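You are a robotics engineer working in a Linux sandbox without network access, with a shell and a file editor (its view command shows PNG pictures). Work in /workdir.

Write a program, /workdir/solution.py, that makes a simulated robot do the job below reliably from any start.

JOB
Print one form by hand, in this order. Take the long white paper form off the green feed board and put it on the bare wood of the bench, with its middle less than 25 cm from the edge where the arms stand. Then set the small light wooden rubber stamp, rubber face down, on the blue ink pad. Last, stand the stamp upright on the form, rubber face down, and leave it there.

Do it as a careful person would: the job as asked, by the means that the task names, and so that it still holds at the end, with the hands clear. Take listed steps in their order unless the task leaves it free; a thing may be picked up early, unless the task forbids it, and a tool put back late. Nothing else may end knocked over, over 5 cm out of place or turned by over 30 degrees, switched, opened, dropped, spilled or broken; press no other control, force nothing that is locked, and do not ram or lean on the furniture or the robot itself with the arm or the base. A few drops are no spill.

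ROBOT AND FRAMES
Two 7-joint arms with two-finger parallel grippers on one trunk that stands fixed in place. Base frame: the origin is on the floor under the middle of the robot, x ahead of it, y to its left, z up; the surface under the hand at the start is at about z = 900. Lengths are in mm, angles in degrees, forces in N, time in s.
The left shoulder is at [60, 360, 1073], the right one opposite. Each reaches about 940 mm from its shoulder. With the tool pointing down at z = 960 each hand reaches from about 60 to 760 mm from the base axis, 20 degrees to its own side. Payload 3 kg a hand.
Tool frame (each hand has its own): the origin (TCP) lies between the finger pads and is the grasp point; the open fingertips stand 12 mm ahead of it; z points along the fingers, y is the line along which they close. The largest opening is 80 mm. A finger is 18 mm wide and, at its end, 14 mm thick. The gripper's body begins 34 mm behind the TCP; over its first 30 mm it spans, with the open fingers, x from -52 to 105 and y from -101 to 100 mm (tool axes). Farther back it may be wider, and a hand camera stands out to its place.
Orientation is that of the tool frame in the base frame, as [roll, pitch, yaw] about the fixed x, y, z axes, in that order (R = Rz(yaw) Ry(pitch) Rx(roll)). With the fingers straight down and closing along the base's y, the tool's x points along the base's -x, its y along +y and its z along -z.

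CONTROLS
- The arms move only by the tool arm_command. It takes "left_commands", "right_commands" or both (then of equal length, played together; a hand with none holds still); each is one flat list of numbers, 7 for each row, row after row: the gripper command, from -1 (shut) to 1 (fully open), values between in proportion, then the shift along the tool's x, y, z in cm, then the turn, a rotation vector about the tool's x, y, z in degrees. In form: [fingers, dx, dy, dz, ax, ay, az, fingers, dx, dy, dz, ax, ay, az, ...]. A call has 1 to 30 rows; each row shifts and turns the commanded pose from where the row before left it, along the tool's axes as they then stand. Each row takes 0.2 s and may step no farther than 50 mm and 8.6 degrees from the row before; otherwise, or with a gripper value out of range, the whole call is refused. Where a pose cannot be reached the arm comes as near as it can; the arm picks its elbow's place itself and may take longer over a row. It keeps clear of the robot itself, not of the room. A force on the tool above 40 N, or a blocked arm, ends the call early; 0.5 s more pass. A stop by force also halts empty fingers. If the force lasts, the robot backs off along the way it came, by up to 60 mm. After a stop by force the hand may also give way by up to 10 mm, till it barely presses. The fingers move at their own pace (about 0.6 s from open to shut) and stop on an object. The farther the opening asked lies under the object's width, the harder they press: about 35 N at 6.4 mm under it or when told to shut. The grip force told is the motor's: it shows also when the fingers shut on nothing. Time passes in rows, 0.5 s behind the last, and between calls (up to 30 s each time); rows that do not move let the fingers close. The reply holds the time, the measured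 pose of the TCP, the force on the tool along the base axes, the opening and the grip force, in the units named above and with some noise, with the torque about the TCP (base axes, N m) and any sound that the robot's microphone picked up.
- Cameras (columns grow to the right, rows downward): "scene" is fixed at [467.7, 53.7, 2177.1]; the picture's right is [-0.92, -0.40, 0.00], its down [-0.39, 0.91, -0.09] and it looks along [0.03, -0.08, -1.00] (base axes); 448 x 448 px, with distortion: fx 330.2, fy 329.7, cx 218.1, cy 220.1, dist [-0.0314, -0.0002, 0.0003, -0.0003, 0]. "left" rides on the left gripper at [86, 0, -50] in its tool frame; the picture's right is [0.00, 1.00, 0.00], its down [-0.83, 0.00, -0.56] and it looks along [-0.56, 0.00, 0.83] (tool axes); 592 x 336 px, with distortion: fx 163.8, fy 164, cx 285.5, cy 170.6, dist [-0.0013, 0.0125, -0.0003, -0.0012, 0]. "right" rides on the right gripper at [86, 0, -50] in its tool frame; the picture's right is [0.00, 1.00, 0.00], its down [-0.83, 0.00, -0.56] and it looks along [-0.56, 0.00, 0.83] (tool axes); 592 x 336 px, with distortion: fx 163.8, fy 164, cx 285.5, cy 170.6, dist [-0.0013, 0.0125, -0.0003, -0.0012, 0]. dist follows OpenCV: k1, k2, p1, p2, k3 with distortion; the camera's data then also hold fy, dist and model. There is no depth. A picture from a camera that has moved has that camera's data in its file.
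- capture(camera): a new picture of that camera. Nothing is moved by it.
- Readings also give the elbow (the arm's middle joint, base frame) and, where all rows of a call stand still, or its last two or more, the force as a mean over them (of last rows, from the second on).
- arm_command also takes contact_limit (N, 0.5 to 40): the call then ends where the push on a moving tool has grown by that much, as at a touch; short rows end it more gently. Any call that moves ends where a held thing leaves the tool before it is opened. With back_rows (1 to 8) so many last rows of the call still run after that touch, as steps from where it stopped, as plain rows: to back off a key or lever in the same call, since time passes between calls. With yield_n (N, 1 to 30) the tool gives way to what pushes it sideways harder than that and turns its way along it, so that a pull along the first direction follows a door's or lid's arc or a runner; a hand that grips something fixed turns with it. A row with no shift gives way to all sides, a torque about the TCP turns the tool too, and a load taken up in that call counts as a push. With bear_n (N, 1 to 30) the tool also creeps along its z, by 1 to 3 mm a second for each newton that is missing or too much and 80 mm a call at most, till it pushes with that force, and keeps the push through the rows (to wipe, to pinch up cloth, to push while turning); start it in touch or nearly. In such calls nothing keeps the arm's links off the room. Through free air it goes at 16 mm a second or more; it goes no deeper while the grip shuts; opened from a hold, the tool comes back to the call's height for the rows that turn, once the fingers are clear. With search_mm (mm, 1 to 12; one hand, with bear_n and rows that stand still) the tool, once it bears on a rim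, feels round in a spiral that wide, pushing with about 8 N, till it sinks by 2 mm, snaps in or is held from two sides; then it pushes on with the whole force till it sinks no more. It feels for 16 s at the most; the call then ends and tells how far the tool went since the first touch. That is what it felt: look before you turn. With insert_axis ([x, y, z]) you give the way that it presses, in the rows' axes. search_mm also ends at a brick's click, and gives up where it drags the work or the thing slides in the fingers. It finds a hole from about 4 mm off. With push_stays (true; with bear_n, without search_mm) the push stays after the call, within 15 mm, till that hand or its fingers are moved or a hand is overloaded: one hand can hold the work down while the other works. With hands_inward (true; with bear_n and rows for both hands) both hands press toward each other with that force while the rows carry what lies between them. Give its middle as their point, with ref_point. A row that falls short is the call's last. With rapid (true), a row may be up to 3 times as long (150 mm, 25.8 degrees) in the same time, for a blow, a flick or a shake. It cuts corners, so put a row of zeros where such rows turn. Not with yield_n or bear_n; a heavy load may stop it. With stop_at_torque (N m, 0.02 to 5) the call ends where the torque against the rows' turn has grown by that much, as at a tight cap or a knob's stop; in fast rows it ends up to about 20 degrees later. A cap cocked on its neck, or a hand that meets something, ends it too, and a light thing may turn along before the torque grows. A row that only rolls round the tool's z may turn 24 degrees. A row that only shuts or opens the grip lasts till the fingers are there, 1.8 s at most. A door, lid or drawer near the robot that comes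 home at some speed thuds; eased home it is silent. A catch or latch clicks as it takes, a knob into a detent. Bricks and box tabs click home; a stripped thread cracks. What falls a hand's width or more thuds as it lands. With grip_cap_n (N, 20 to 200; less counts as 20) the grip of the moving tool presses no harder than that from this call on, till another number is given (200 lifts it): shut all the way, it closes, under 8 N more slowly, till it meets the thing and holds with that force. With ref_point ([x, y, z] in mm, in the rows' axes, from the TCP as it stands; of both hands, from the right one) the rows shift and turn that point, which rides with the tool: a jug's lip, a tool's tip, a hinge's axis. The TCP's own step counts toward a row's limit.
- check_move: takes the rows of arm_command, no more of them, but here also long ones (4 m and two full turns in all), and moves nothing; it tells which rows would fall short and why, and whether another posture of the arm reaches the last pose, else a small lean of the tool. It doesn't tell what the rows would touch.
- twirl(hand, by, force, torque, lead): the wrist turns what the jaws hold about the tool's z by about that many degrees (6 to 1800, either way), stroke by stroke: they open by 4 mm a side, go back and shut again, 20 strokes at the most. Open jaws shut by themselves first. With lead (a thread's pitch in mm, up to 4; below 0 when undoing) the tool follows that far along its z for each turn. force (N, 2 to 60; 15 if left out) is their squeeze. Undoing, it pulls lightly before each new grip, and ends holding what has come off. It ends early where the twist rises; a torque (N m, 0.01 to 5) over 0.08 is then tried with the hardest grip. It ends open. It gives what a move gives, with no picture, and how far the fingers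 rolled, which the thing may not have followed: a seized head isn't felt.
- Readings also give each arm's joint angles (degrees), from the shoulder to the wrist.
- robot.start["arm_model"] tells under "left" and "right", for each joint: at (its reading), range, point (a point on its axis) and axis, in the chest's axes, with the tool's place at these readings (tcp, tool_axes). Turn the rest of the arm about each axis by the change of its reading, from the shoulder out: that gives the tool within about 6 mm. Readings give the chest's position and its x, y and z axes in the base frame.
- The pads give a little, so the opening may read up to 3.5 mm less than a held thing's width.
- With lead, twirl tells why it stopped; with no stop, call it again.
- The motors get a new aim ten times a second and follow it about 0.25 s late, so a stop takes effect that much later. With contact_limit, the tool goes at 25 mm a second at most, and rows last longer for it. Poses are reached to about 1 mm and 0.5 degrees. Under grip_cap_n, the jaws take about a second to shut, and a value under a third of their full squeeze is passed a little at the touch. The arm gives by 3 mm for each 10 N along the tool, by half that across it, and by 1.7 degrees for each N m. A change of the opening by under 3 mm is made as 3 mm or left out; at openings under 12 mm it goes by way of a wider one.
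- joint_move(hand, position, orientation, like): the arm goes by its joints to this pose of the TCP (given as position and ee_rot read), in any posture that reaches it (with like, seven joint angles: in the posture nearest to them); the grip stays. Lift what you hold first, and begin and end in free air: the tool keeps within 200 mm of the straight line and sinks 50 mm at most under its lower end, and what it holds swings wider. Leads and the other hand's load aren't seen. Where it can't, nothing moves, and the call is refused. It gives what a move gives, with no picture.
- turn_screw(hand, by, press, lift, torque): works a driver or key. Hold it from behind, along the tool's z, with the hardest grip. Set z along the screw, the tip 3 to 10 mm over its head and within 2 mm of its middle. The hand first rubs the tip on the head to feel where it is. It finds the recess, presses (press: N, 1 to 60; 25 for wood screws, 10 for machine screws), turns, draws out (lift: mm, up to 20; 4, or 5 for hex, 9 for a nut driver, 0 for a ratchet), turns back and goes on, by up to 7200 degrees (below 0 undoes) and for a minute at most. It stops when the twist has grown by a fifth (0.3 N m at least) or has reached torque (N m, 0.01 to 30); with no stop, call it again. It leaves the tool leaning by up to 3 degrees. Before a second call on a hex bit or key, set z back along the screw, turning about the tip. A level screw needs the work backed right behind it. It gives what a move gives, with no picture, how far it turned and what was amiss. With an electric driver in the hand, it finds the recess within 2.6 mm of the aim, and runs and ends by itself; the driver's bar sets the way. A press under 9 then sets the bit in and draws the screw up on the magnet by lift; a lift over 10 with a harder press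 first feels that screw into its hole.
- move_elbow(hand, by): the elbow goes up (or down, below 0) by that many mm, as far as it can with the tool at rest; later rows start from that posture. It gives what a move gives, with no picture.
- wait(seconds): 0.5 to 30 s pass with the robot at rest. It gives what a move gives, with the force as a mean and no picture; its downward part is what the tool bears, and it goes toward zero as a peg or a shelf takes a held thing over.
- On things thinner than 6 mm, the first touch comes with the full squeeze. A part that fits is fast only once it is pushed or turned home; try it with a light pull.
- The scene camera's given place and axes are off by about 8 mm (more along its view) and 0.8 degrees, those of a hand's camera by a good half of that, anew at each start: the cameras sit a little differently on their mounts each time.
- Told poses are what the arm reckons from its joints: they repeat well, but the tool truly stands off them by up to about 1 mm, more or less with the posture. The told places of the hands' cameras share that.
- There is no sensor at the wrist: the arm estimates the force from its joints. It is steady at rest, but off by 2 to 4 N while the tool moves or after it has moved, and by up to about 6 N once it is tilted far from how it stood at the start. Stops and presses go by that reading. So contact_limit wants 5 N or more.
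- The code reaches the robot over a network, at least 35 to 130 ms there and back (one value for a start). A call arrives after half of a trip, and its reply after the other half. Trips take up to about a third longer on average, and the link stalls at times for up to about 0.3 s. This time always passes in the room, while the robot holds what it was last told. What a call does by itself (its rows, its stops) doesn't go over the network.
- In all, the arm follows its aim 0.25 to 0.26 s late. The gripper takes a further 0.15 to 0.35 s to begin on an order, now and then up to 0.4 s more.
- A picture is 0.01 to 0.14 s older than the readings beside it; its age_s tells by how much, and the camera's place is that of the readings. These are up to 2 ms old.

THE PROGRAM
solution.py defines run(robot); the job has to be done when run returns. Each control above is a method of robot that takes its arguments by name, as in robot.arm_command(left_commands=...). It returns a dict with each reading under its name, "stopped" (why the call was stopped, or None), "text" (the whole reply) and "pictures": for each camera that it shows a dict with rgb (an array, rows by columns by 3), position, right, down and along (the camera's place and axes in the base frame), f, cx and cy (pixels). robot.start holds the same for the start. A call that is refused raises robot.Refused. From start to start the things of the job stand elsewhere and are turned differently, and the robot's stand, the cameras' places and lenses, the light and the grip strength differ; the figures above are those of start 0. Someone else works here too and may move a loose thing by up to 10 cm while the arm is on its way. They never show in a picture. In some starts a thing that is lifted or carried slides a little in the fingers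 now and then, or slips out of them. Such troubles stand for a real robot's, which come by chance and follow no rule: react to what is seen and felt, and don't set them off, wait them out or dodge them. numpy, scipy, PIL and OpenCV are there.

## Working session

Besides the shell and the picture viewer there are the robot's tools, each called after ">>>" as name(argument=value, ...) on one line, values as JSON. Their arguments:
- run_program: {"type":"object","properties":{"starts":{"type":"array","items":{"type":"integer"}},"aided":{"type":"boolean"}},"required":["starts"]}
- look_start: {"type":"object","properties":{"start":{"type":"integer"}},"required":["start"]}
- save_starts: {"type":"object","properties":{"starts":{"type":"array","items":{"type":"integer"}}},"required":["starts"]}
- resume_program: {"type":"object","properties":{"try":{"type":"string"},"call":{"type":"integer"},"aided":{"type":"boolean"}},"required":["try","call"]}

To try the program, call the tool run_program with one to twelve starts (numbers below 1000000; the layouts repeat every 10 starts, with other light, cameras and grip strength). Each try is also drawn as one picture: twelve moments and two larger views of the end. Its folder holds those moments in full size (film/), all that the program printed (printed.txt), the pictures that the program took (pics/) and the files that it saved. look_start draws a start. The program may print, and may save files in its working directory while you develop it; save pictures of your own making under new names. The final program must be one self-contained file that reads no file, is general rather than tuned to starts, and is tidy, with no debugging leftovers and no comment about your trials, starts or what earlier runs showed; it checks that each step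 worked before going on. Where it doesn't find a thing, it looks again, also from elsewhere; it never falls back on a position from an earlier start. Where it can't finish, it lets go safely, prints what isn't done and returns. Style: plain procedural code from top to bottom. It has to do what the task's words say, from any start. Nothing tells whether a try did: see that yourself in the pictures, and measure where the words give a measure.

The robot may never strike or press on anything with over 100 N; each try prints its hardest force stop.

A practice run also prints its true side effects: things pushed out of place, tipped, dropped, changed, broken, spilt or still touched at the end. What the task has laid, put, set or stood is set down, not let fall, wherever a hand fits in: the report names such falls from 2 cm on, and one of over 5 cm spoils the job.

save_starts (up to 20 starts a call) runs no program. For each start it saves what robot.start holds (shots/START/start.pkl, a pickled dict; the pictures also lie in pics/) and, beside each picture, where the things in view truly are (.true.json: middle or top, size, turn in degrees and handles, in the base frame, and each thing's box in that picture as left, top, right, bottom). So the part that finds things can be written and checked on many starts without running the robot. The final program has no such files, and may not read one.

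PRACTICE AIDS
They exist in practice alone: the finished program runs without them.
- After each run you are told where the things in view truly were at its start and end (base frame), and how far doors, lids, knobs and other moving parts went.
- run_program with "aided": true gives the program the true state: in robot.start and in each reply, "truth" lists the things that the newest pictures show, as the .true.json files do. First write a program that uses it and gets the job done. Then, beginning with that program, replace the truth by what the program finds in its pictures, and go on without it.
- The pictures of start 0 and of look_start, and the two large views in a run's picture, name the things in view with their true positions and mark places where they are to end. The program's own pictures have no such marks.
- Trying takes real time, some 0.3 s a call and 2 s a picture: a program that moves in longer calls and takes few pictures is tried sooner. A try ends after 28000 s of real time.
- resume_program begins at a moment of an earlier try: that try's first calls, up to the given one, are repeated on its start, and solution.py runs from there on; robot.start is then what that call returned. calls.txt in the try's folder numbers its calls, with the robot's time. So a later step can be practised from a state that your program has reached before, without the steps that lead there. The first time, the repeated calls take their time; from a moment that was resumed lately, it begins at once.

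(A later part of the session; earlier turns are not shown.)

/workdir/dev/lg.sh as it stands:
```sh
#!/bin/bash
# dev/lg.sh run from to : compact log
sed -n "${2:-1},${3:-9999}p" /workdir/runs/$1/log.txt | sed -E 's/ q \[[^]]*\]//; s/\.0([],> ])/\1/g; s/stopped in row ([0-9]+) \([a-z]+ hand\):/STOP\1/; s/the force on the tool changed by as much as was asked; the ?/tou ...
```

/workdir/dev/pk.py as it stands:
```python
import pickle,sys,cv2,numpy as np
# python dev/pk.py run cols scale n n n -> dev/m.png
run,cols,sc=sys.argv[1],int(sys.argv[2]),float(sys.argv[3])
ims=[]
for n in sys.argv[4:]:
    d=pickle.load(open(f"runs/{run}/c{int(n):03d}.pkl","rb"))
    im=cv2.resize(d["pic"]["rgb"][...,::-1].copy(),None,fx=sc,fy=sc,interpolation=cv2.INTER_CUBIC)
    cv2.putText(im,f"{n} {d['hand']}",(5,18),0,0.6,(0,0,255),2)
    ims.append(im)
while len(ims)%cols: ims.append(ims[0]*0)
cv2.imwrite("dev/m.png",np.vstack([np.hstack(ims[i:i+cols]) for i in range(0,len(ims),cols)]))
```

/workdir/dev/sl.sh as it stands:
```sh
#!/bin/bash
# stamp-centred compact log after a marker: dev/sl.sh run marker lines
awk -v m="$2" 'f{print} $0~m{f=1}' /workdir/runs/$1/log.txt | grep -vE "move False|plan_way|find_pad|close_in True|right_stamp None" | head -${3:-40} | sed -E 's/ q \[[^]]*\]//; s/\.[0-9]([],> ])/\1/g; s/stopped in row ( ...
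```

```bash
cd /workdir
python dev/ev.py 010 130; dev/sl.sh 010_start245 "lower_stamp True" 48 | cut -c1-1700; grep -m3 -A1 "find_pad" runs/010_start245/log.txt | head -0; grep "find_pad" runs/010_start245/log.txt | sed -n 4,9p | cut -c1-140
```

```text
245 (322) 91:stands_on-F 97:pick_stamp-N 105:pick_stamp-N 105:carry_stamp-F 118:pick_stamp-N 126:pick_stamp-N 126:carry_stamp-F 139:pick_sta
3001 (102) 
3012 (103) 
3023 (106) 
3034 (101) 58:SLIP 60:carry_stamp-F
3045 (105) 
3056 (83) 
3067 (102) 
3078 (115) 54:SLIP 56:carry_stamp-F 89:SLIP 91:carry_stamp-F
3089 (86) 
3090 (108) 
3101 (98) 54:SLIP 56:carry_stamp-F
62 [510,-165,957] w 66 |63 [509,-165,1016] w 66 | carry_stamp True|65 <S [511,-165,939] 151 0> | fs[511,-166,900] [yaw150 tilt0] 0.95}|66 [270,378,1300] w 80 |67 [511,-165,1071] w 65 |69 <S [511,-165,939] 151 0> | fs[510,-165,900] [yaw151 tilt0] 0.94}|70 [510,-165,1016] w 65 |72 <S [511,-165,939] 151 0> | fs[510,-166,900] [yaw151 tilt0] 0.97}|73 [511,-166,958] w 65 |75 <S [511,-165,939] 151 0> |76 [510,-166,958] w 30 | pick_stamp ([-0,-0,58],[yaw82 tilt180])|77 [510,-166,988] w 30 |78 [496,-431,988] w 30 |80 <S [497,-431,969] 60 0> | check_grip ([-0,-0,58],[yaw82 tilt180])|81 [461,-403,988] w 30 |82 [461,-403,972] w 30 STOP9 touch| lower_stamp True|83 [460,-403,972] w 66 |84 [460,-403,1030] w 66 | carry_stamp True|86 <S [462,-403,953] 59 0> | find_stamp None|87 [271,-379,1301] w 80 |89 <S [462,-403,953] 59 0> |91 <S [462,-403,953] 59 0> | fs[454,-449,929] [yaw167 tilt90] 0.77}| find_stamp None| stands_on False| choose_spot [440,-230,900]|92 [468,-389,1039] w 66 |94 <S [462,-403,953] 59 0> | fs[461,-402,914] [yaw63 tilt0] 0.93}|95 [462,-402,1029] w 66 |97 <S [462,-403,953] 59 0> | fs[462,-402,914] [yaw62 tilt0] 0.92}| pick_stamp None|99 <S [462,-403,953] 59 0>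 | fs[462,-402,914] [yaw62 tilt0] 0.92}|100 [462,-402,1030] w 66 |102 <S [462,-403,953] 59 0> | find_stamp None|103 [461,-403,1084] w 66 |
    find_pad {middle=[460.0, -404.0, 914.0] yaw=59.48 score=0.77 size=[99.1, 62.6] found=[1.0, 1.0, 1.0, 1.0]}
    find_pad {middle=[461.1, -403.1, 914.0] yaw=59.14 score=0.87 size=[98.3, 60.8] found=[1.0, 1.0, 1.0, 1.0]}
    find_pad {middle=[460.9, -403.1, 914.0] yaw=59.23 score=0.47 size=[98.6, 62.0] found=[1.0, 1.0, 1.0, 0.6]}
    find_pad None
    find_pad {middle=[460.5, -404.3, 914.0] yaw=59.39 score=0.43 size=[98.7, 62.2] found=[1.0, 1.0, 1.0, 0.2]}
    find_pad None
```

```bash
cd /workdir && dev/lg.sh 010_start3023 30 47 | sed -E 's/<S .*//' | cut -c1-130; python dev/pk.py 010_start3023 2 1.2 $(grep -B1 "find_form_on_bench" runs/010_start3023/log.txt | grep capture | cut -d' ' -f1 | head -1) $(grep -B3 "follow_form" runs/010_start3023/log.txt | grep capture | cut -d' ' -f1 | tail -1)
```

```text
27 left t 44.2 [792.7, -54.5, 1021.4] w 60.1 
29 cap left <F [895, -103, 985]  1> 
30 left t 48.3 [829.1, -74.1, 995.9] w 60.1 
31 left t 49.9 [829.2, -73.9, 995.7] w 1.6 
32 left t 53.7 [700.3, -10.1, 1161.6] w 1.6 
    pinch_form left
34 cap right <F [712, -1, 1062]  0.54> 
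    choose_form_place [376.1, 33.1, 900]
35 left t 57.6 [441, 35.8, 1163.2] w 1.6 
36 left t 62.8 [309.7, 29.3, 932.5] w 1.3 
37 left t 64.2 [309.8, 29.3, 932.6] w 25.5 
38 left t 66.8 [280.9, 30.3, 1030.2] w 25.5 
39 left t 69.7 [329.8, 60.3, 1190.6] w 80.1 
41 cap left <F [397, 30, 903]  1> 
    find_form_on_bench {middle=[399.3, 29.4, 900] yaw=95.97 score=0.93 size=[401.9, 161] found=[1, 1, 1, 1]}
    form_in_place True
42 left t 73.8 [269.9, 380, 1300.7] w 80.1 
44 cap left <F [397, 30, 903]  1> 
```

View /workdir/dev/m.png

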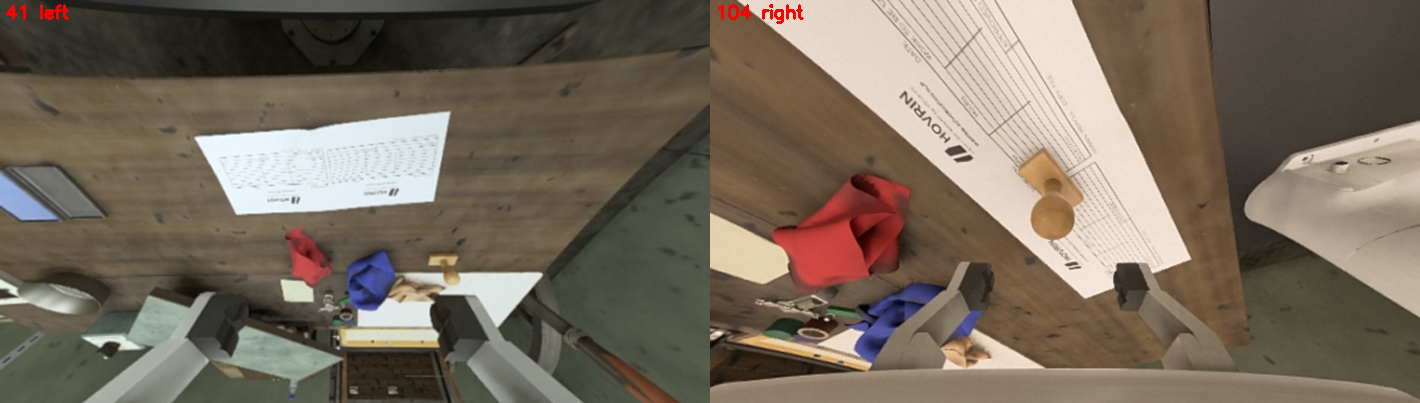

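```bash
cd /workdir && ls && ls dev && wc -l dev/main.py && sed -n 1,420p dev/main.py
```

```text
dev
pics
runs
shots
solution.py
start0
e1.py
e2.py
e3.py
ev.py
harness.py
ld.py
lg.sh
lib.py
m.png
m_a.png
m_b.png
m_c.png
main.py
main_v1.py
main_v2.py
mm.py
mont.py
off.py
ortho.py
pk.py
sl.sh
sv.py
t1.py
t10.py
t11.py
t12.py
t13.py
t14.py
t15.py
t16.py
t17.py
t2.py
t3.py
t4.py
t5.py
t6.py
t7.py
t8.py
t9.py
test_topple.py
v1.py
v2.py
1110 dev/main.py
"""Print one form by hand: lay the form on the bench, ink the stamp, stand it on the form.

Lengths are in mm and angles in degrees, in the base frame. The axes of a thing or a tool are the
columns of a matrix. Everything is located with the two hand cameras.
"""
import cv2
import numpy as np
from scipy.optimize import least_squares, minimize
from scipy.spatial.transform import Rotation

UP = np.array([0.0, 0.0, 1.0])
SIDE = {"left": 1, "right": -1}
OTHER = {"left": "right", "right": "left"}

# Heights and sizes of the things.
BENCH = 900.0
PAD_TOP = BENCH + 14
BOARD_TOP = BENCH + 86
FORM = np.array([400.0, 160.0])
BOARD = np.array([550.0, 260.0])
PAD = np.array([96.0, 58.0])
TIN = np.array([110.0, 216.0])   # the pad's tin, with room for its open lid on either side
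KNOB = 61.0                      # from the stamp's rubber face to the widest part of its knob

# The stamp's shape, as the corners of three convex parts, and the ways in which it can rest.
CIRCLE = np.linspace(0, 2 * np.pi, 16, endpoint=False)
BLOCK = np.array([[x, y, z] for z in (15.5, 4.5) for x in (-30, 30) for y in (-14.5, 14.5)])
RUBBER = BLOCK[4:] * [0.95, 0.9, 0]
NECK = np.array([[r * np.cos(a), r * np.sin(a), z] for z, r in ((15.5, 8.5), (37, 7.7)) for a in CIRCLE])
BULB = np.array([[r * np.cos(a), r * np.sin(a), z] for a in CIRCLE
                 for z, r in ((36, 7.7), (55, 14.2), (61, 15.2), (67, 14.4), (73, 9.5), (78, 1))])
RESTS = (([0, 0], 0.0), ([90, 0], 15.5), ([0, 110], 30.0))   # turns about x and y, height of the foot
ON_A_TOP = np.diag([5.0, 5, 5, 10, 10, 10])[[0, 1, 5]]       # shifts and turns that a fit may try
ANY_WAY = np.diag([4.0, 4, 4, 6, 6, 8])

# Standard colours, to which every picture is brought.
WOOD = np.array([120.0, 96.0, 74.0])
WHITE = np.array([235.0, 232.0, 228.0])

CELL = 5.0            # of the map of the bench
CARRY_HEIGHT = 30.0   # of the stamp's face over the bench, where the way is clear

readings = {}   # the latest readings
opening = {}    # the opening last asked of each hand
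cameras = {}    # each hand camera's mounting error and colours
known = {}      # the bench's edge, and where the things were last seen


class Unfinished(Exception):
    """The job cannot go on."""


# ---------------------------------------------------------------- geometry

def turn(axes, degrees):
    return Rotation.from_euler(axes, degrees, degrees=True).as_matrix()


def angle_between(axes, other):
    return np.degrees(Rotation.from_matrix(axes.T @ other).magnitude())


def heading_of(vector):
    return float(np.degrees(np.arctan2(vector[1], vector[0])))


def tilt_of(axes):
    return float(np.degrees(np.arccos(np.clip(axes[2, 2], -1, 1))))


def wrap(angle, period=360):
    return (angle + period / 2) % period - period / 2


def at_height(point, z):
    return np.array([point[0], point[1], z])


def ramp(values, low, high):
    return np.clip((values - low) / (high - low), 0, 1)


def grid(x0, x1, y0, y1, z, step):
    x, y = np.meshgrid(np.arange(x0, x1, step), np.arange(y0, y1, step), indexing="ij")
    return np.stack([x, y, np.full(x.shape, float(z))], -1)


def outside(points, rectangle, size):
    """How far the points lie outside a level rectangle; below 0 inside it."""
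    local = (points - rectangle["middle"]) @ turn("z", rectangle["yaw"])
    return (np.abs(local[..., :2]) - size / 2).max(-1)


def inward(points):
    """Distance from the bench's front edge."""
    return (points - known["edge"]) @ turn("z", known["bench yaw"])[:, 0]


# ---------------------------------------------------------------- arms

def pose(hand):
    return np.array(readings[hand + "_position"], float), turn("xyz", readings[hand + "_ee_rot"])


def tool(heading, lean=0.0, roll=0.0):
    """Tool axes: fingers down, leant toward the heading, then rolled about the fingers."""
    return turn("z", heading) @ turn("y", -lean) @ np.diag([-1.0, 1.0, -1.0]) @ turn("z", roll)


def shoulder(hand):
    return np.array([60.0, 360.0 * SIDE[hand], 1073.0])


def bearing(hand, point):
    return heading_of(point - shoulder(hand))


def slack(hand, points, axes):
    """How far the wrist stays from full stretch and from full fold with the tool in this pose."""
    wrist = points - 207 * axes[:, 2] - shoulder(hand)
    along = wrist @ axes[:, 2]
    span = np.hypot(along, np.sqrt(np.maximum((wrist ** 2).sum(-1) - along ** 2, 0)) - 88)
    return np.minimum(719 - span, span - 225)


def rows_through(hand, poses, step, twist):
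    point, axes = pose(hand)
    rows = []
    for goal, goal_axes in poses:
        swing = Rotation.from_matrix(axes.T @ goal_axes).as_rotvec(degrees=True)
        count = int(max(np.linalg.norm(goal - point) / step, np.linalg.norm(swing) / twist)) + 1
        for i in range(count):
            now = axes @ Rotation.from_rotvec(swing * i / count, degrees=True).as_matrix()
            rows.append([opening[hand] / 40 - 1, *((goal - point) @ now / count / 10), *(swing / count)])
        point, axes = goal, goal_axes
    return rows


def play(robot, hand, rows, **options):
    """Run the rows; False if they were stopped."""
    for first in range(0, len(rows), 30):
        commands = [float(value) for row in rows[first:first + 30] for value in row]
        readings.update(robot.arm_command(**{hand + "_commands": commands}, **options))
        if readings["stopped"]:
            return False
    return True


def move(robot, hand, *poses, step=45.0, twist=8.0, **options):
    """Take the tool through the poses in straight lines; True if it got there."""
    ran = play(robot, hand, rows_through(hand, poses, step, twist), **options)
    point, axes = pose(hand)
    return ran and np.linalg.norm(point - poses[-1][0]) < 6 and angle_between(axes, poses[-1][1]) < 3


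def set_fingers(robot, hand, width):
    opening[hand] = width
    play(robot, hand, [[width / 40 - 1, 0, 0, 0, 0, 0, 0]] * 2)


def rise(robot, hand, z):
    point, axes = pose(hand)
    return point[2] >= z or move(robot, hand, (at_height(point, z), axes), step=30)


def hover(robot, hand, point, axes):
    """Take the empty hand to a pose over the bench by a high way, or by its joints if that falls short."""
    start, start_axes = pose(hand)
    way = []
    if np.linalg.norm((point - start)[:2]) > 130 or angle_between(start_axes, axes) > 100:
        level = BENCH + 210
        way = [(at_height(start, max(start[2], level)), start_axes)]
        if angle_between(start_axes, axes) > 100:
            between = at_height((start + point) / 2, max(point[2], level))
            way.append((between, tool(bearing(hand, between))))
        way.append((at_height(point, max(point[2], level)), axes))
    if move(robot, hand, *way, (point, axes)):
        return True
    rise(robot, hand, BENCH + 210)
    above = at_height(point, max(point[2], BENCH + 230))
    try:
        readings.update(robot.joint_move(hand=hand, position=above.tolist(), like=known[hand + " posture"],
                                         orientation=Rotation.from_matrix(axes).as_euler("xyz", degrees=True).tolist()))
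    except robot.Refused:
        return False
    return move(robot, hand, (point, axes))


def park(robot, hand):
    """Put the hand high up on its own side, from where it overlooks the front of the bench."""
    point = np.array([270.0, 380.0 * SIDE[hand], BENCH + 400])
    if np.linalg.norm(pose(hand)[0] - point) > 10:
        opening[hand] = 80
        if not hover(robot, hand, point, tool(0)):
            raise Unfinished(f"the {hand} arm cannot get out of the way")


# ---------------------------------------------------------------- cameras

def project(view, points):
    """Pixels of base frame points; far outside the picture for points that are not in view."""
    local = (points - view["eye"]) @ view["axes"].T
    depth = np.maximum(local[..., 2], 1e-3)
    x, y = local[..., 0] / depth, local[..., 1] / depth
    r = np.minimum(x * x + y * y, 6.0)
    k1, k2, p1, p2, k3 = view["dist"]
    gain = 1 + r * (k1 + r * (k2 + r * k3))
    lens = np.stack([x * gain + 2 * p1 * x * y + p2 * (r + 2 * x * x),
                     y * gain + 2 * p2 * x * y + p1 * (r + 2 * y * y)], -1)
    return np.clip(lens * view["focal"] + view["middle"], -2000, 2000)


def unproject(view, pixels, z):
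    """Where the pixels' lines of sight meet the level z."""
    lens = (np.asarray(pixels, float).reshape(-1, 1, 2) - view["middle"]) / view["focal"]
    flat = cv2.undistortPointsIter(lens, np.eye(3), view["dist"], None, None, (cv2.TERM_CRITERIA_COUNT, 30, 0))
    rays = np.c_[flat[:, 0], np.ones(len(flat))] @ view["axes"]
    return view["eye"] + rays * (z - view["eye"][2]) / np.minimum(rays[:, 2:], -1e-3)


def sample(view, image, points):
    """The image's values at a grid of base frame points, and which of the points are in sight."""
    pixels = project(view, points).astype(np.float32)
    return cv2.remap(image, pixels, None, cv2.INTER_LINEAR), cv2.remap(view["free"], pixels, None, cv2.INTER_NEAREST) > 0


def paint(view, points, image, value, origin=(0, 0), zoom=1):
    """Fill the outline of a convex body in an image."""
    pixels = ((project(view, points) - origin + 0.5) * zoom - 0.5) * 16
    cv2.fillConvexPoly(image, cv2.convexHull(pixels.round().astype(np.int32)), value, cv2.LINE_8, 4)


def remount(view, error):
    """The view with its camera shifted and turned along its own axes."""
    twist = Rotation.from_rotvec(error[3:], degrees=True).as_matrix()
    return dict(view, eye=view["eye"] + error[:3] @ view["axes"], axes=twist @ view["axes"])


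def snapshot(robot, hand):
    """An uncorrected view from a hand at rest; "free" marks the pixels that the hand does not hide."""
    readings.update(robot.wait(seconds=0.5))
    picture = robot.capture(camera=hand)["pictures"][hand]
    free = np.ones(picture["rgb"].shape[:2], np.uint8)
    free[int(0.6 * len(free)):] = 0
    return {"rgb": picture["rgb"].astype(np.float32), "free": free, "eye": np.array(picture["position"], float),
            "axes": np.array([picture["right"], picture["down"], picture["along"]], float),
            "focal": np.array([picture["f"], picture.get("fy", picture["f"])]),
            "middle": np.array([picture["cx"], picture["cy"]]),
            "dist": np.array(picture.get("dist", np.zeros(5)), float),
            "hand": pose(hand), "width": readings[hand + "_grip_width"]}


def develop(view, hand):
    """The view with its mounting error taken out, in standard colours and exposed by the wood in it."""
    error, gains, gamma = cameras[hand]
    view = remount(view, error)
    point, axes = view["hand"]
    free = np.ones_like(view["free"])
    free[int(0.86 * len(free)):] = 0
    for side in (1, -1):
        finger = np.array([[x, side * (view["width"] / 2 + y), z] for x in (-13, 13)
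                           for y, z in ((-2, 15), (18, 15), (-2, -34), (36, -34))])
        paint(view, point + finger @ axes.T, free, 0)
    view["free"] = free
    rgb = cv2.GaussianBlur((gains * view["rgb"] ** gamma).astype(np.float32), (0, 0), 0.7) + 1
    colours, seen = sample(view, rgb, grid(200, 640, -700, 600, BENCH, 6))
    wood = colours[seen & is_wood(colours)]
    if len(wood) < 200:
        wood = WOOD[None] * [1.05, 1, 0.95]
    exposure = float(np.clip(WOOD[1] / np.median(wood[:, 1]), 0.75, 1.3))
    usual, strong = np.percentile(wood[:, 0] - wood[:, 2], [40, 90])
    return dict(view, rgb=rgb * exposure, yellow=exposure * float(min(strong, 1.27 * usual)))


def look(robot, hand):
    return develop(snapshot(robot, hand), hand)


def wood_colour(view):
    colours, seen = sample(view, view["rgb"], grid(280, 460, -600, 500, BENCH, 8))
    return np.median(colours[seen], axis=0)


def learn_colours(views):
    """Channel gains and a gamma that bring a camera's white and wood to their standard colours."""
    wood = np.median([wood_colour(view) for view in views], axis=0)
    pixels = np.concatenate([cv2.blur(view["rgb"], (3, 3)).reshape(-1, 3) for view in views])
    light = pixels.sum(1)
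    white = np.median(pixels[light >= np.percentile(light, 98.5)], axis=0)
    gamma = np.log(WOOD[1] / WHITE[1]) / np.log(wood[1] / white[1])
    share = 0.4 if white.max() > 250 else 0.2   # a clipped white tells less about the colour cast
    return (WHITE / white ** gamma) ** (1 - share) * (WOOD / wood ** gamma) ** share, gamma


def match_grain(views):
    """Marks in the bench's wood that two views share: (first view, second view, pixels in each)."""
    step, half, search = 1.5, 16, 14
    rim = half + search
    x, y, _ = np.mean([view["eye"] for view in views], axis=0)
    points = grid(x - 200, x + 360, y - 350, y + 350, BENCH, step)
    details, usable, matches = [], [], []
    for view in views:
        rgb, seen = sample(view, view["rgb"], points)
        grey = np.log(rgb.mean(2) + 10)
        details.append(cv2.GaussianBlur(grey, (0, 0), 1.5) - cv2.GaussianBlur(grey, (0, 0), 8))
        wooden = np.abs(np.log(cv2.blur(rgb, (3, 3)) + 10) - np.log(wood_colour(view) + 10)).max(2) < 0.6
        mask = cv2.erode((seen & wooden).astype(np.uint8), np.ones((2 * half + 7, 2 * half + 7)))
        usable.append(np.pad(mask[rim:-rim, rim:-rim], rim))
    for i, j in zip(*np.triu_indices(len(views), 1)):
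        marks = cv2.goodFeaturesToTrack(details[i], 60, 0.01, 16, mask=usable[i] & usable[j], blockSize=11)
        found = []
        for col, row in [] if marks is None else marks[:, 0].astype(int):
            patch = details[i][row - half:row + half + 1, col - half:col + half + 1]
            around = details[j][row - rim:row + rim + 1, col - rim:col + rim + 1]
            likeness = cv2.matchTemplate(around, patch, cv2.TM_CCOEFF_NORMED)
            _, best, _, (c, r) = cv2.minMaxLoc(likeness)
            if best > 0.75 and min(r, c) > 0 and max(r, c) < 2 * search:
                fine = [(a - b) / (2 * (a + b - 2 * best) - 1e-9)
                        for a, b in (likeness[[r - 1, r + 1], c], likeness[r, [c - 1, c + 1]])]
                shift = step * np.array([r - search + fine[0], c - search + fine[1], 0])
                found.append([points[row, col], points[row, col] + shift])
        if found:
            found = np.array(found)
            matches.append((i, j, project(views[i], found[:, 0]), project(views[j], found[:, 1])))
    return matches


def mounting_error(views):
    """The camera's error that makes the views agree on the bench, and on how many marks they then agree."""
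    error, agreed = np.zeros(6), 0
    for softness in (4.0, 1.0):
        matches = match_grain([remount(view, error) for view in views])
        if not matches:
            break

        def gaps(trial):
            moved = [remount(view, trial) for view in views]
            return np.concatenate([unproject(moved[i], a, BENCH) - unproject(moved[j], b, BENCH)
                                   for i, j, a, b in matches])[:, :2]

        error = least_squares(lambda e: np.r_[gaps(e).ravel(), e / [5, 5, 5, 0.6, 0.6, 0.6]], error,
                              loss="cauchy", f_scale=softness, x_scale=[1, 1, 1, 0.2, 0.2, 0.2]).x
        agreed = int((np.linalg.norm(gaps(error), axis=1) < 2).sum())
    return error, agreed


def calibrate(robot, hand):
    """Learn a hand camera's mounting and colours from views of the bench; returns the view from the park."""
    views = []
    for x, y, z, heading in ((400, 270, 240, 55), (360, 330, 280, 30)):
        for sense in (-1, 1):
            hover(robot, hand, np.array([x, y * SIDE[hand], BENCH + z]), tool(sense * heading * SIDE[hand]))
            views.append(snapshot(robot, hand))
        park(robot, hand)
        views.append(snapshot(robot, hand))
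        error, agreed = mounting_error(views)
        if agreed >= 40:
            cameras[hand] = (error, *learn_colours(views))
            return develop(views[-1], hand)
    raise Unfinished(f"the {hand} camera does not show the bench clearly")


# ---------------------------------------------------------------- colours, each as a level from 0 to 1

def is_wood(rgb):
    r, g, b = np.moveaxis(np.log(rgb + 1), -1, 0)
    return (np.abs(r + b - 2 * g) < 0.16) & (np.abs(r - b - 0.55) < 0.35) & (np.abs(g - np.log(0.9 * WOOD[1])) < 0.48)


def light_wood(view):
    r, g, b = cv2.split(view["rgb"])
    lit = ramp((r - b) / view["yellow"], 1.05, 1.45) * ramp(b / r, 0.82, 0.76)
    shaded = ramp(b / r, 0.52, 0.44) * ramp(r, 35, 50)
    return np.maximum(lit, shaded) * ramp((g - b) / np.maximum(r - b, 5), 0.25, 0.35) * ramp(g / r, 0.95, 0.91)


def rubber_red(view):
    r, g, b = cv2.split(view["rgb"])
    return ramp(g / r, 0.62, 0.52) * ramp((g - b) / np.maximum(r - b, 5), 0.3, 0.2)


def ink_blue(view):
    r, g, b = cv2.split(view["rgb"])
    return ramp(b - r, 15, 75) * ramp((g - r) / np.maximum(b - r, 10), 0.12, 0.24)


def paper_white(view):
    r, g, b = cv2.split(view["rgb"])
    return (ramp(np.minimum(r, b), 120, 210) * ramp(np.abs(r - b) / (r + b), 0.15, 0.08)
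            * ramp((2 * g - r - b) / g, 0.15, 0.07))


def board_green(view):
    r, g, b = cv2.split(view["rgb"])
    return (ramp((2 * g - r - b) / g, 0.03, 0.07) * ramp(g, 100, 130) * ramp(g, 235, 210)
            * ramp((g - r) / g, -0.07, -0.03) * ramp(b / g, 0.73, 0.83))


def without(view, level):
    """The view with the pixels of some colour, and their fringe, counted as out of sight."""
    return dict(view, free=view["free"] * (cv2.dilate(level, np.ones((5, 5))) < 0.7))


# ---------------------------------------------------------------- flat things

def search_rectangle(view, level, size, z, area, beside=None):
    """The rectangle that the level fills best, with a score up to 1. beside: a colour that borders on it."""
    step, band = size.max() / 60, size.min() / 6
    points = grid(*area, z, step)
    values, seen = sample(view, level, points)
    signed = (2 * values - 1) * seen
    neighbour = None if beside is None else sample(view, beside, points)[0] * seen
    span = int(np.hypot(*(size + 2 * band)) / 2 / step) + 1
    offsets = grid(-span, span + 1, -span, span + 1, 0, 1) * step
    best = {"score": -np.inf}
    for yaw in range(0, 180, 4):
        out = outside(offsets, {"middle": 0, "yaw": yaw}, size)
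        inside, rim = (out < 0).astype(np.float32), ((out > 0) & (out < band)).astype(np.float32)
        score = cv2.filter2D(signed, -1, (inside / inside.sum() - rim / rim.sum()) / 2, borderType=cv2.BORDER_CONSTANT)
        if neighbour is not None:
```

```bash
cd /workdir && sed -n 420,780p dev/main.py
```

```text
        if neighbour is not None:
            share = cv2.filter2D(neighbour, -1, rim / rim.sum(), borderType=cv2.BORDER_CONSTANT)
            score *= ramp(share, -0.15, 0.15)
        cell = np.unravel_index(score.argmax(), score.shape)
        if score[cell] > best["score"]:
            best = {"middle": points[cell], "yaw": float(yaw), "score": float(score[cell])}
    return best


def find_edges(view, level, points, normals, reach):
    """Where the level drops along each normal, within reach of its point, and where it clearly does."""
    steps = np.linspace(-reach - 3, reach + 3, 61)
    values, seen = sample(view, level, points[:, None] + normals[:, None] * steps[:, None])
    width = max(2, round(3 / (steps[1] - steps[0])))
    drop = (values[:, :-2 * width] - values[:, 2 * width:]) * (seen[:, :-2 * width] & seen[:, 2 * width:])
    drop = cv2.GaussianBlur(drop, (2 * width + 1, 1), 0)
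    return points + normals * steps[width + drop.argmax(1), None], drop.max(1) > 0.2


def fit_rectangle(view, level, guess, size):
    """The guess refined on its edges, with its size as seen and the share of each side that was found."""
    normals = np.repeat([[1.0, 0, 0], [-1, 0, 0], [0, 1, 0], [0, -1, 0]], 20, axis=0)
    outline = normals + np.tile(np.linspace(-0.9, 0.9, 20), 4)[:, None] * np.cross(UP, normals)
    z = guess["middle"][2]
    fit = np.r_[guess["middle"][:2], guess["yaw"], size]
    for reach in (size.min() / 6, size.min() / 12):
        axes = turn("z", fit[2])
        points = at_height(fit, z) + (outline * at_height(fit[3:] / 2, 0)) @ axes.T
        edges, clear = find_edges(view, level, points, normals @ axes.T, reach)

        def gaps(trial):
            local = (edges - at_height(trial, z)) @ turn("z", trial[2])
            return (local * normals).sum(1) - np.abs(normals[:, :2]) @ trial[3:] / 2

        start = fit
        fit = least_squares(lambda f: np.r_[gaps(f)[clear], 0.3 * (f[3:] - size), 0.02 * (f - start)], start,
                            loss="cauchy", f_scale=reach / 5).x
    found = (clear & (np.abs(gaps(fit)) < size.min() / 25)).reshape(4, -1).mean(1)
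    return dict(guess, middle=at_height(fit, z), yaw=fit[2], size=fit[3:], found=found)


def well_seen(rectangle, size, least_score):
    """Whether a short and a long side were found, with the right size and colour between the sides."""
    found = rectangle["found"]
    return (rectangle["score"] > least_score and found[:2].max() >= 0.5 and found[2:].max() >= 0.5
            and found.sum() >= 1.5 and np.abs(rectangle["size"] - size).max() < 0.13 * size.min())


def find_pad(view):
    level, view = ink_blue(view), without(view, light_wood(view))
    points = grid(130, 720, -850, 600, PAD_TOP, 4)
    values, seen = sample(view, level, points)
    blue = cv2.blur(values * seen, (13, 13))
    x, y, _ = points[np.unravel_index(blue.argmax(), blue.shape)]
    guess = search_rectangle(view, level, PAD, PAD_TOP, (x - 120, x + 120, y - 120, y + 120))
    pad = fit_rectangle(view, level, guess, PAD)
    return pad if well_seen(pad, PAD, 0.33) else None


def find_form_on_board(view):
    level = paper_white(view) ** 2   # squared, since the pale board is half white itself
    guess = search_rectangle(view, level, FORM, BOARD_TOP, (450, 1300, -750, 500), board_green(view))
    form = fit_rectangle(view, level, guess, FORM)
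    return form if well_seen(form, FORM, 0.45) else None


def find_form_on_bench(view):
    level = paper_white(view)
    guess = search_rectangle(view, level, FORM, BENCH, (50, 900, -750, 700))
    form = fit_rectangle(view, level, guess, FORM)
    return form if well_seen(form, FORM, 0.45) else None


def follow_form(view):
    """The form on the bench, from a low view that may show little more than its long sides."""
    level, view = paper_white(view), without(view, light_wood(view))
    x, y, _ = last = known["form"]["middle"]
    form = fit_rectangle(view, level, search_rectangle(view, level, FORM, BENCH, (x - 340, x + 340, y - 340, y + 340)), FORM)
    if form["found"][:2].max() < 0.5:
        lengthwise = turn("z", form["yaw"])[:, 0]
        form["middle"] = form["middle"] + lengthwise * ((last - form["middle"]) @ lengthwise)
    clear = form["score"] > 0.25 and form["found"][2:].min() >= 0.2 and np.abs(form["size"] - FORM).max() < 12
    return form if clear else None


def find_board(view):
    level, view = board_green(view), without(view, paper_white(view))
    board = fit_rectangle(view, level, search_rectangle(view, level, BOARD, BOARD_TOP, (400, 1400, -850, 500)), BOARD)
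    return board if well_seen(board, BOARD, 0.3) else None


def find_bench_edge(views):
    """The bench's front edge, as the line where the wood's colour sets in: a point of it and the bench's yaw."""
    levels = [np.clip(view["rgb"][..., 0] - view["rgb"][..., 2], 0, 45) for view in views]
    best, edge = 10.0, None
    for yaw in np.arange(-15, 15.1, 0.5):
        points = grid(60, 420, -350, 351, BENCH, 3)[:, ::4] @ turn("z", yaw).T
        total = count = 0
        for view, level in zip(views, levels):
            values, seen = sample(view, level, points)
            both = seen[4:] & seen[:-4]
            total, count = total + ((values[4:] - values[:-4]) * both).sum(1), count + both.sum(1)
        onset = cv2.GaussianBlur(total / np.maximum(count, 40), (1, 5), 0).ravel()
        if onset.max() > best:
            best, edge = onset.max(), (turn("z", yaw) @ [66 + 3 * onset.argmax(), 0, BENCH], float(yaw))
    return edge


# ---------------------------------------------------------------- the stamp

def stamp_patch(view, foot, axes):
    """The stamp's two colours in the part of the view around it, enlarged."""
    pixels = project(view, foot + np.vstack([BLOCK, BULB]) @ axes.T)
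    extent, limit = np.ptp(pixels, axis=0).max(), np.array(view["free"].shape[::-1])
    low = np.clip(pixels.min(0) - extent / 2, 0, limit - 4).astype(int)
    high = np.clip(pixels.max(0) + extent / 2, low + 4, limit).astype(int)
    zoom = int(np.clip(100 / max(extent, 1), 1, 4))
    crop = np.s_[low[1]:high[1], low[0]:high[0]]
    part = dict(view, rgb=view["rgb"][crop])
    wood, rubber = (cv2.resize(colour(part), None, fx=zoom, fy=zoom) for colour in (light_wood, rubber_red))
    return {"origin": low, "zoom": zoom, "wood": wood, "rubber": rubber,
            "free": cv2.resize(view["free"][crop], None, fx=zoom, fy=zoom, interpolation=cv2.INTER_NEAREST)}


def draw_stamp(view, patch, foot, axes):
    """3 where the stamp must show rubber, 2 where light wood, 1 where it may: a long side bears a label."""
    image = np.zeros_like(patch["free"])
    x, _, z = (view["eye"] - foot) @ axes
    handle, block = [(NECK, 2), (BULB, 2)], [(BLOCK, 1)]
    if abs(x) > 40:
        block.append((BLOCK[BLOCK[:, 0] * x > 0], 2))
    if z > 20:
        block.append((BLOCK[:4], 2))
    for part, value in block + handle if z > 0 else handle + block + [(RUBBER, 3)]:
        paint(view, foot + part @ axes.T, image, value, patch["origin"], patch["zoom"])
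    return image


def stamp_score(view, patch, foot, axes):
    image = draw_stamp(view, patch, foot, axes) * patch["free"]
    return float((2 * patch["rubber"][image == 3] - 1).sum() + (2 * patch["wood"][image == 2] - 1).sum()
                 + np.maximum(2 * patch["wood"][image == 1] - 1, -0.2).sum())


def fit_stamp(view, foot, axes, freedom):
    """The stamp's pose refined on its outline, how well it matches (up to 1) and how much of it is in sight."""
    patch = stamp_patch(view, foot, axes)

    def moved(amounts):
        change = amounts @ freedom
        turned = Rotation.from_rotvec(change[3:], degrees=True).as_matrix() @ axes
        return foot + change[:3] + KNOB * (axes - turned)[:, 2], turned

    best = np.zeros(len(freedom))
    for spread in (1.0, 0.4):
        simplex = best + spread * np.eye(len(best) + 1, len(best), -1)
        best = minimize(lambda amounts: -stamp_score(view, patch, *moved(amounts)), best, method="Nelder-Mead",
                        options={"initial_simplex": simplex, "xatol": 0.04, "fatol": np.inf}).x
    foot, axes = moved(best)
    whole = draw_stamp(view, patch, foot, axes)
    image = whole * patch["free"]
    shown = np.where(image == 3, patch["rubber"], patch["wood"]) * patch["free"]
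    near = cv2.distanceTransform((image == 0).astype(np.uint8), cv2.DIST_L2, 3) < 0.3 * np.sqrt((image > 0).sum())
    match = shown[image > 0].sum() / max((image > 1).sum() + shown[near & (image < 2)].sum(), 1)
    corners = project(view, foot + np.vstack([BLOCK, BULB]) @ axes.T)
    framed = ((corners > 0) & (corners < view["free"].shape[::-1])).all(1).mean()
    return {"foot": foot, "axes": axes, "knob": foot + KNOB * axes[:, 2], "match": float(match),
            "visible": framed * (image > 0).sum() / max((whole > 0).sum(), 1)}


def surface_under(point):
    on_pad = known.get("pad") is not None and outside(point, known["pad"], PAD) < 0
    return PAD_TOP if on_pad else BENCH


def bench_share(view, point):
    """How much of what the view shows around the point is bare wood, the form or the pad's tin."""
    ring = at_height(point, BENCH) + np.multiply.outer([50, 70, 90], np.c_[np.cos(CIRCLE), np.sin(CIRCLE), 0 * CIRCLE])
    colours, seen = sample(view, view["rgb"], ring)
    belongs = is_wood(colours)
    for name, size in (("pad", TIN), ("form", FORM)):
        if name in known:
            belongs |= outside(ring, known[name], size) < 0
    return (belongs & seen).sum() / max(seen.sum(), 1)


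def find_stamp(view):
    """The stamp, or None: standing anywhere on the bench, or lying not far from where it was last."""
    count, _, stats, middles = cv2.connectedComponentsWithStats((light_wood(view) > 0.5) * view["free"])
    fits = []
    for i in range(1, count):
        spot = unproject(view, middles[i], BENCH + 35)[0]
        local = view["axes"] @ (spot - view["eye"])
        area = stats[i, cv2.CC_STAT_AREA] * local[2] ** 3 / np.linalg.norm(local) / view["focal"].prod()
        if not (500 < area < 5000 and -30 < inward(spot) < 520 and abs(spot[1]) < 750):
            continue
        strayed = np.linalg.norm((spot - known["stamp"]["foot"])[:2]) if "stamp" in known else 500
        for tumble, height in RESTS if strayed < 220 else RESTS[:1]:
            guesses = []
            for yaw in range(0, 360 if height else 180, 20):
                axes = turn("z", yaw) @ turn("xy", tumble)
                z = surface_under(spot) + height + 36 * axes[2, 2]
                guesses.append((unproject(view, middles[i], z)[0] - 36 * axes[:, 2], axes))
            patch = stamp_patch(view, *guesses[0])
            guesses.sort(key=lambda guess: -stamp_score(view, patch, *guess))
            for guess in guesses[:2]:
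                fit = fit_stamp(view, *guess, ON_A_TOP)
                share = bench_share(view, fit["foot"])
                if fit["visible"] > 0.8 and fit["match"] > 0.76 and share > 0.5:
                    rank = fit["match"] + 0.4 * min(share, 0.7) - min(strayed, 500) / 2500 - (0.03 if height else 0)
                    fits.append(dict(fit, rank=rank))
    return max(fits, key=lambda fit: fit["rank"], default=None)


def stands_on(stamp, rectangle, size, margin):
    corners = stamp["foot"] + BLOCK @ stamp["axes"].T
    return tilt_of(stamp["axes"]) < 8 and outside(corners, rectangle, size).max() < -margin


# ---------------------------------------------------------------- finding things and free room

MAP = grid(100, 780, -850, 700, BENCH, CELL)


def update_map(views):
    """Note where the views show bare wood; what none of them shows stays as it was."""
    shown, bare = np.zeros(MAP.shape[:2], bool), np.zeros(MAP.shape[:2], bool)
    for view in views:
        colours, seen = sample(view, view["rgb"], MAP)
        sight = MAP - view["eye"]
        seen &= np.hypot(sight[..., 0], sight[..., 1]) < -1.7 * sight[..., 2]
        shown, bare = shown | seen, bare | (seen & is_wood(colours))
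    bare = cv2.morphologyEx(bare.astype(np.uint8), cv2.MORPH_CLOSE, np.ones((6, 6))) > 0
    known["bare"] = np.where(shown, bare, known.get("bare", False))


def clearance(free):
    """For each cell of the map, the distance to the nearest cell of the bench that is not free."""
    return CELL * cv2.distanceTransform((free | (inward(MAP) < 20)).astype(np.uint8), cv2.DIST_L2, 5)


def map_value(values, points):
    cells = np.round((points - MAP[0, 0])[..., :2] / CELL).astype(int)
    return values[np.clip(cells[..., 0], 0, len(values) - 1), np.clip(cells[..., 1], 0, values.shape[1] - 1)]


def near_stamp(radius):
    return np.linalg.norm((MAP - known["stamp"]["foot"])[..., :2], axis=-1) < radius


def search(robot, name, finder, first_hand):
    """Look for a thing from one place after another, with both hands."""
    for x, y, z, heading in ((330, 330, 340, 0), (480, 200, 300, 0), (330, 520, 260, 20), (280, 100, 260, -30)):
        for hand in (first_hand, OTHER[first_hand]):
            park(robot, OTHER[hand])
            opening[hand] = 80
            hover(robot, hand, np.array([x, y * SIDE[hand], BENCH + z]), tool(heading * SIDE[hand]))
            found = finder(look(robot, hand))
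            if found is not None:
                return found
    raise Unfinished(f"the {name} cannot be found")


def survey(robot, views=None):
    """From both parks: where the bench is bare, and where the pad and the stamp are."""
    if views is None:
        for hand in SIDE:
            park(robot, hand)
        views = [look(robot, hand) for hand in SIDE]
    update_map(views)
    pads = [pad for pad in map(find_pad, views) if pad is not None]
    known["pad"] = pads[-1] if pads else search(robot, "ink pad", find_pad, "right")
    stamps = [stamp for stamp in map(find_stamp, views) if stamp is not None]
    known["stamp"] = max(stamps, key=lambda s: s["rank"]) if stamps else search(robot, "stamp", find_stamp, "left")
    return views


def get_bearings(robot):
    for hand in SIDE:
        known[hand + " posture"] = list(readings[hand + "_joint angles"])
    views = [calibrate(robot, hand) for hand in SIDE]
    edge = find_bench_edge(views) or search(robot, "bench's edge", lambda view: find_bench_edge([view]), "right")
    known["edge"], known["bench yaw"] = edge
    survey(robot, views)


# ---------------------------------------------------------------- step 1: the form

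def across(form):
    """The direction across the form that leads away from the robot."""
    direction = turn("z", form["yaw"])[:, 1]
    return direction * np.sign(direction[0])


def sheet_poses(hand, origin, direction, steps):
    """Poses of a hand that pinches a sheet by its faces, from (ahead, up, lean) steps."""
    return [(origin + ahead * direction + up * UP, tool(heading_of(direction), lean, 90 * SIDE[hand]))
            for ahead, up, lean in steps]


def pinch_poses(hand, edge, direction):
    """Over the form's edge, before it and around it; then up, turning so that the sheet comes to hang flat."""
    return sheet_poses(hand, edge, direction, ((-45, 110, 55), (-29, 35, 60), (14, 10, 60),
                                               (0, 65, 47), (-45, 125, 28), (-130, 175, 12)))


def laying_poses(hand, middle):
    """Far edge down first, then back and down so that the sheet rolls out; last, out from under it."""
    return sheet_poses(hand, middle, turn("z", known["bench yaw"])[:, 0], (
        (65, 265, 10), (70, 170, 12), (45, 148, 14), (15, 125, 18), (-25, 90, 25), (-50, 55, 30), (-65, 32, 30),
        (-105, 34, 30), (-95, 130, 15)))


def least_slack(hand, poses):
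    return min(slack(hand, point, axes) for point, axes in poses)


def stamping_slack(hand, points):
    """The slack of an upright hand that works the stamp at these points, from its grip up to its first look."""
    return np.minimum(*(slack(hand, points * [1, 1, 0] + (BENCH + z) * UP, tool(0)) for z in (60, 170)))


def choose_form_place(hand):
    """The middle of a clear stretch along the front edge that this hand and the pad's hand both reach."""
    room = clearance(known["bare"] & (outside(MAP, known["pad"], TIN) > 0) & ~near_stamp(40))
    axes = turn("z", known["bench yaw"])
    sheet = grid(-80, 81, -200, 201, 0, 20) @ axes.T
    pad_hand = max(SIDE, key=lambda h: stamping_slack(h, known["pad"]["middle"]))

    def merit(middle):
        reach = min(least_slack(hand, laying_poses(hand, middle)), stamping_slack(pad_hand, middle))
        apart = abs(middle[1] + 100 * SIDE[pad_hand])   # leave the middle free for handing the stamp over
        return 3 * min(map_value(room, middle + sheet).min(), 40) + 2 * min(reach, 35) - 0.1 * apart

    return max((known["edge"] + axes @ [125, along, 0] for along in range(-400, 401, 10)), key=merit)


def view_form_on_board(robot):
    """The form and the board as seen from close by, or None if the form is not on the board."""
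    hand, point, heading = "right", np.array([500.0, -200.0, BENCH + 340]), 0.0
    for attempt in range(5):
        park(robot, OTHER[hand])
        opening[hand] = 80
        hover(robot, hand, point, tool(heading, 15))
        view = look(robot, hand)
        form = find_form_on_board(view)
        board = form and find_board(view)
        if board and (attempt or form["found"].min() >= 0.5):
            return form, board
        if form:
            point = at_height(form["middle"] - (230 + 30 * attempt) * across(form), BENCH + 300)
            heading = heading_of(across(form))
            hand = max(SIDE, key=lambda h: min(slack(h, point, tool(heading, 15)), 30) + (h == hand))
        else:
            hand = OTHER[hand]
            point, heading = np.array([520.0, 60.0 * attempt * SIDE[hand], BENCH + 320]), -20.0 * SIDE[hand]
    return None


def pinch_form(robot, form, edge):
    """Take the form by its overhanging edge and lift it; returns the hand that holds it, or None."""
```

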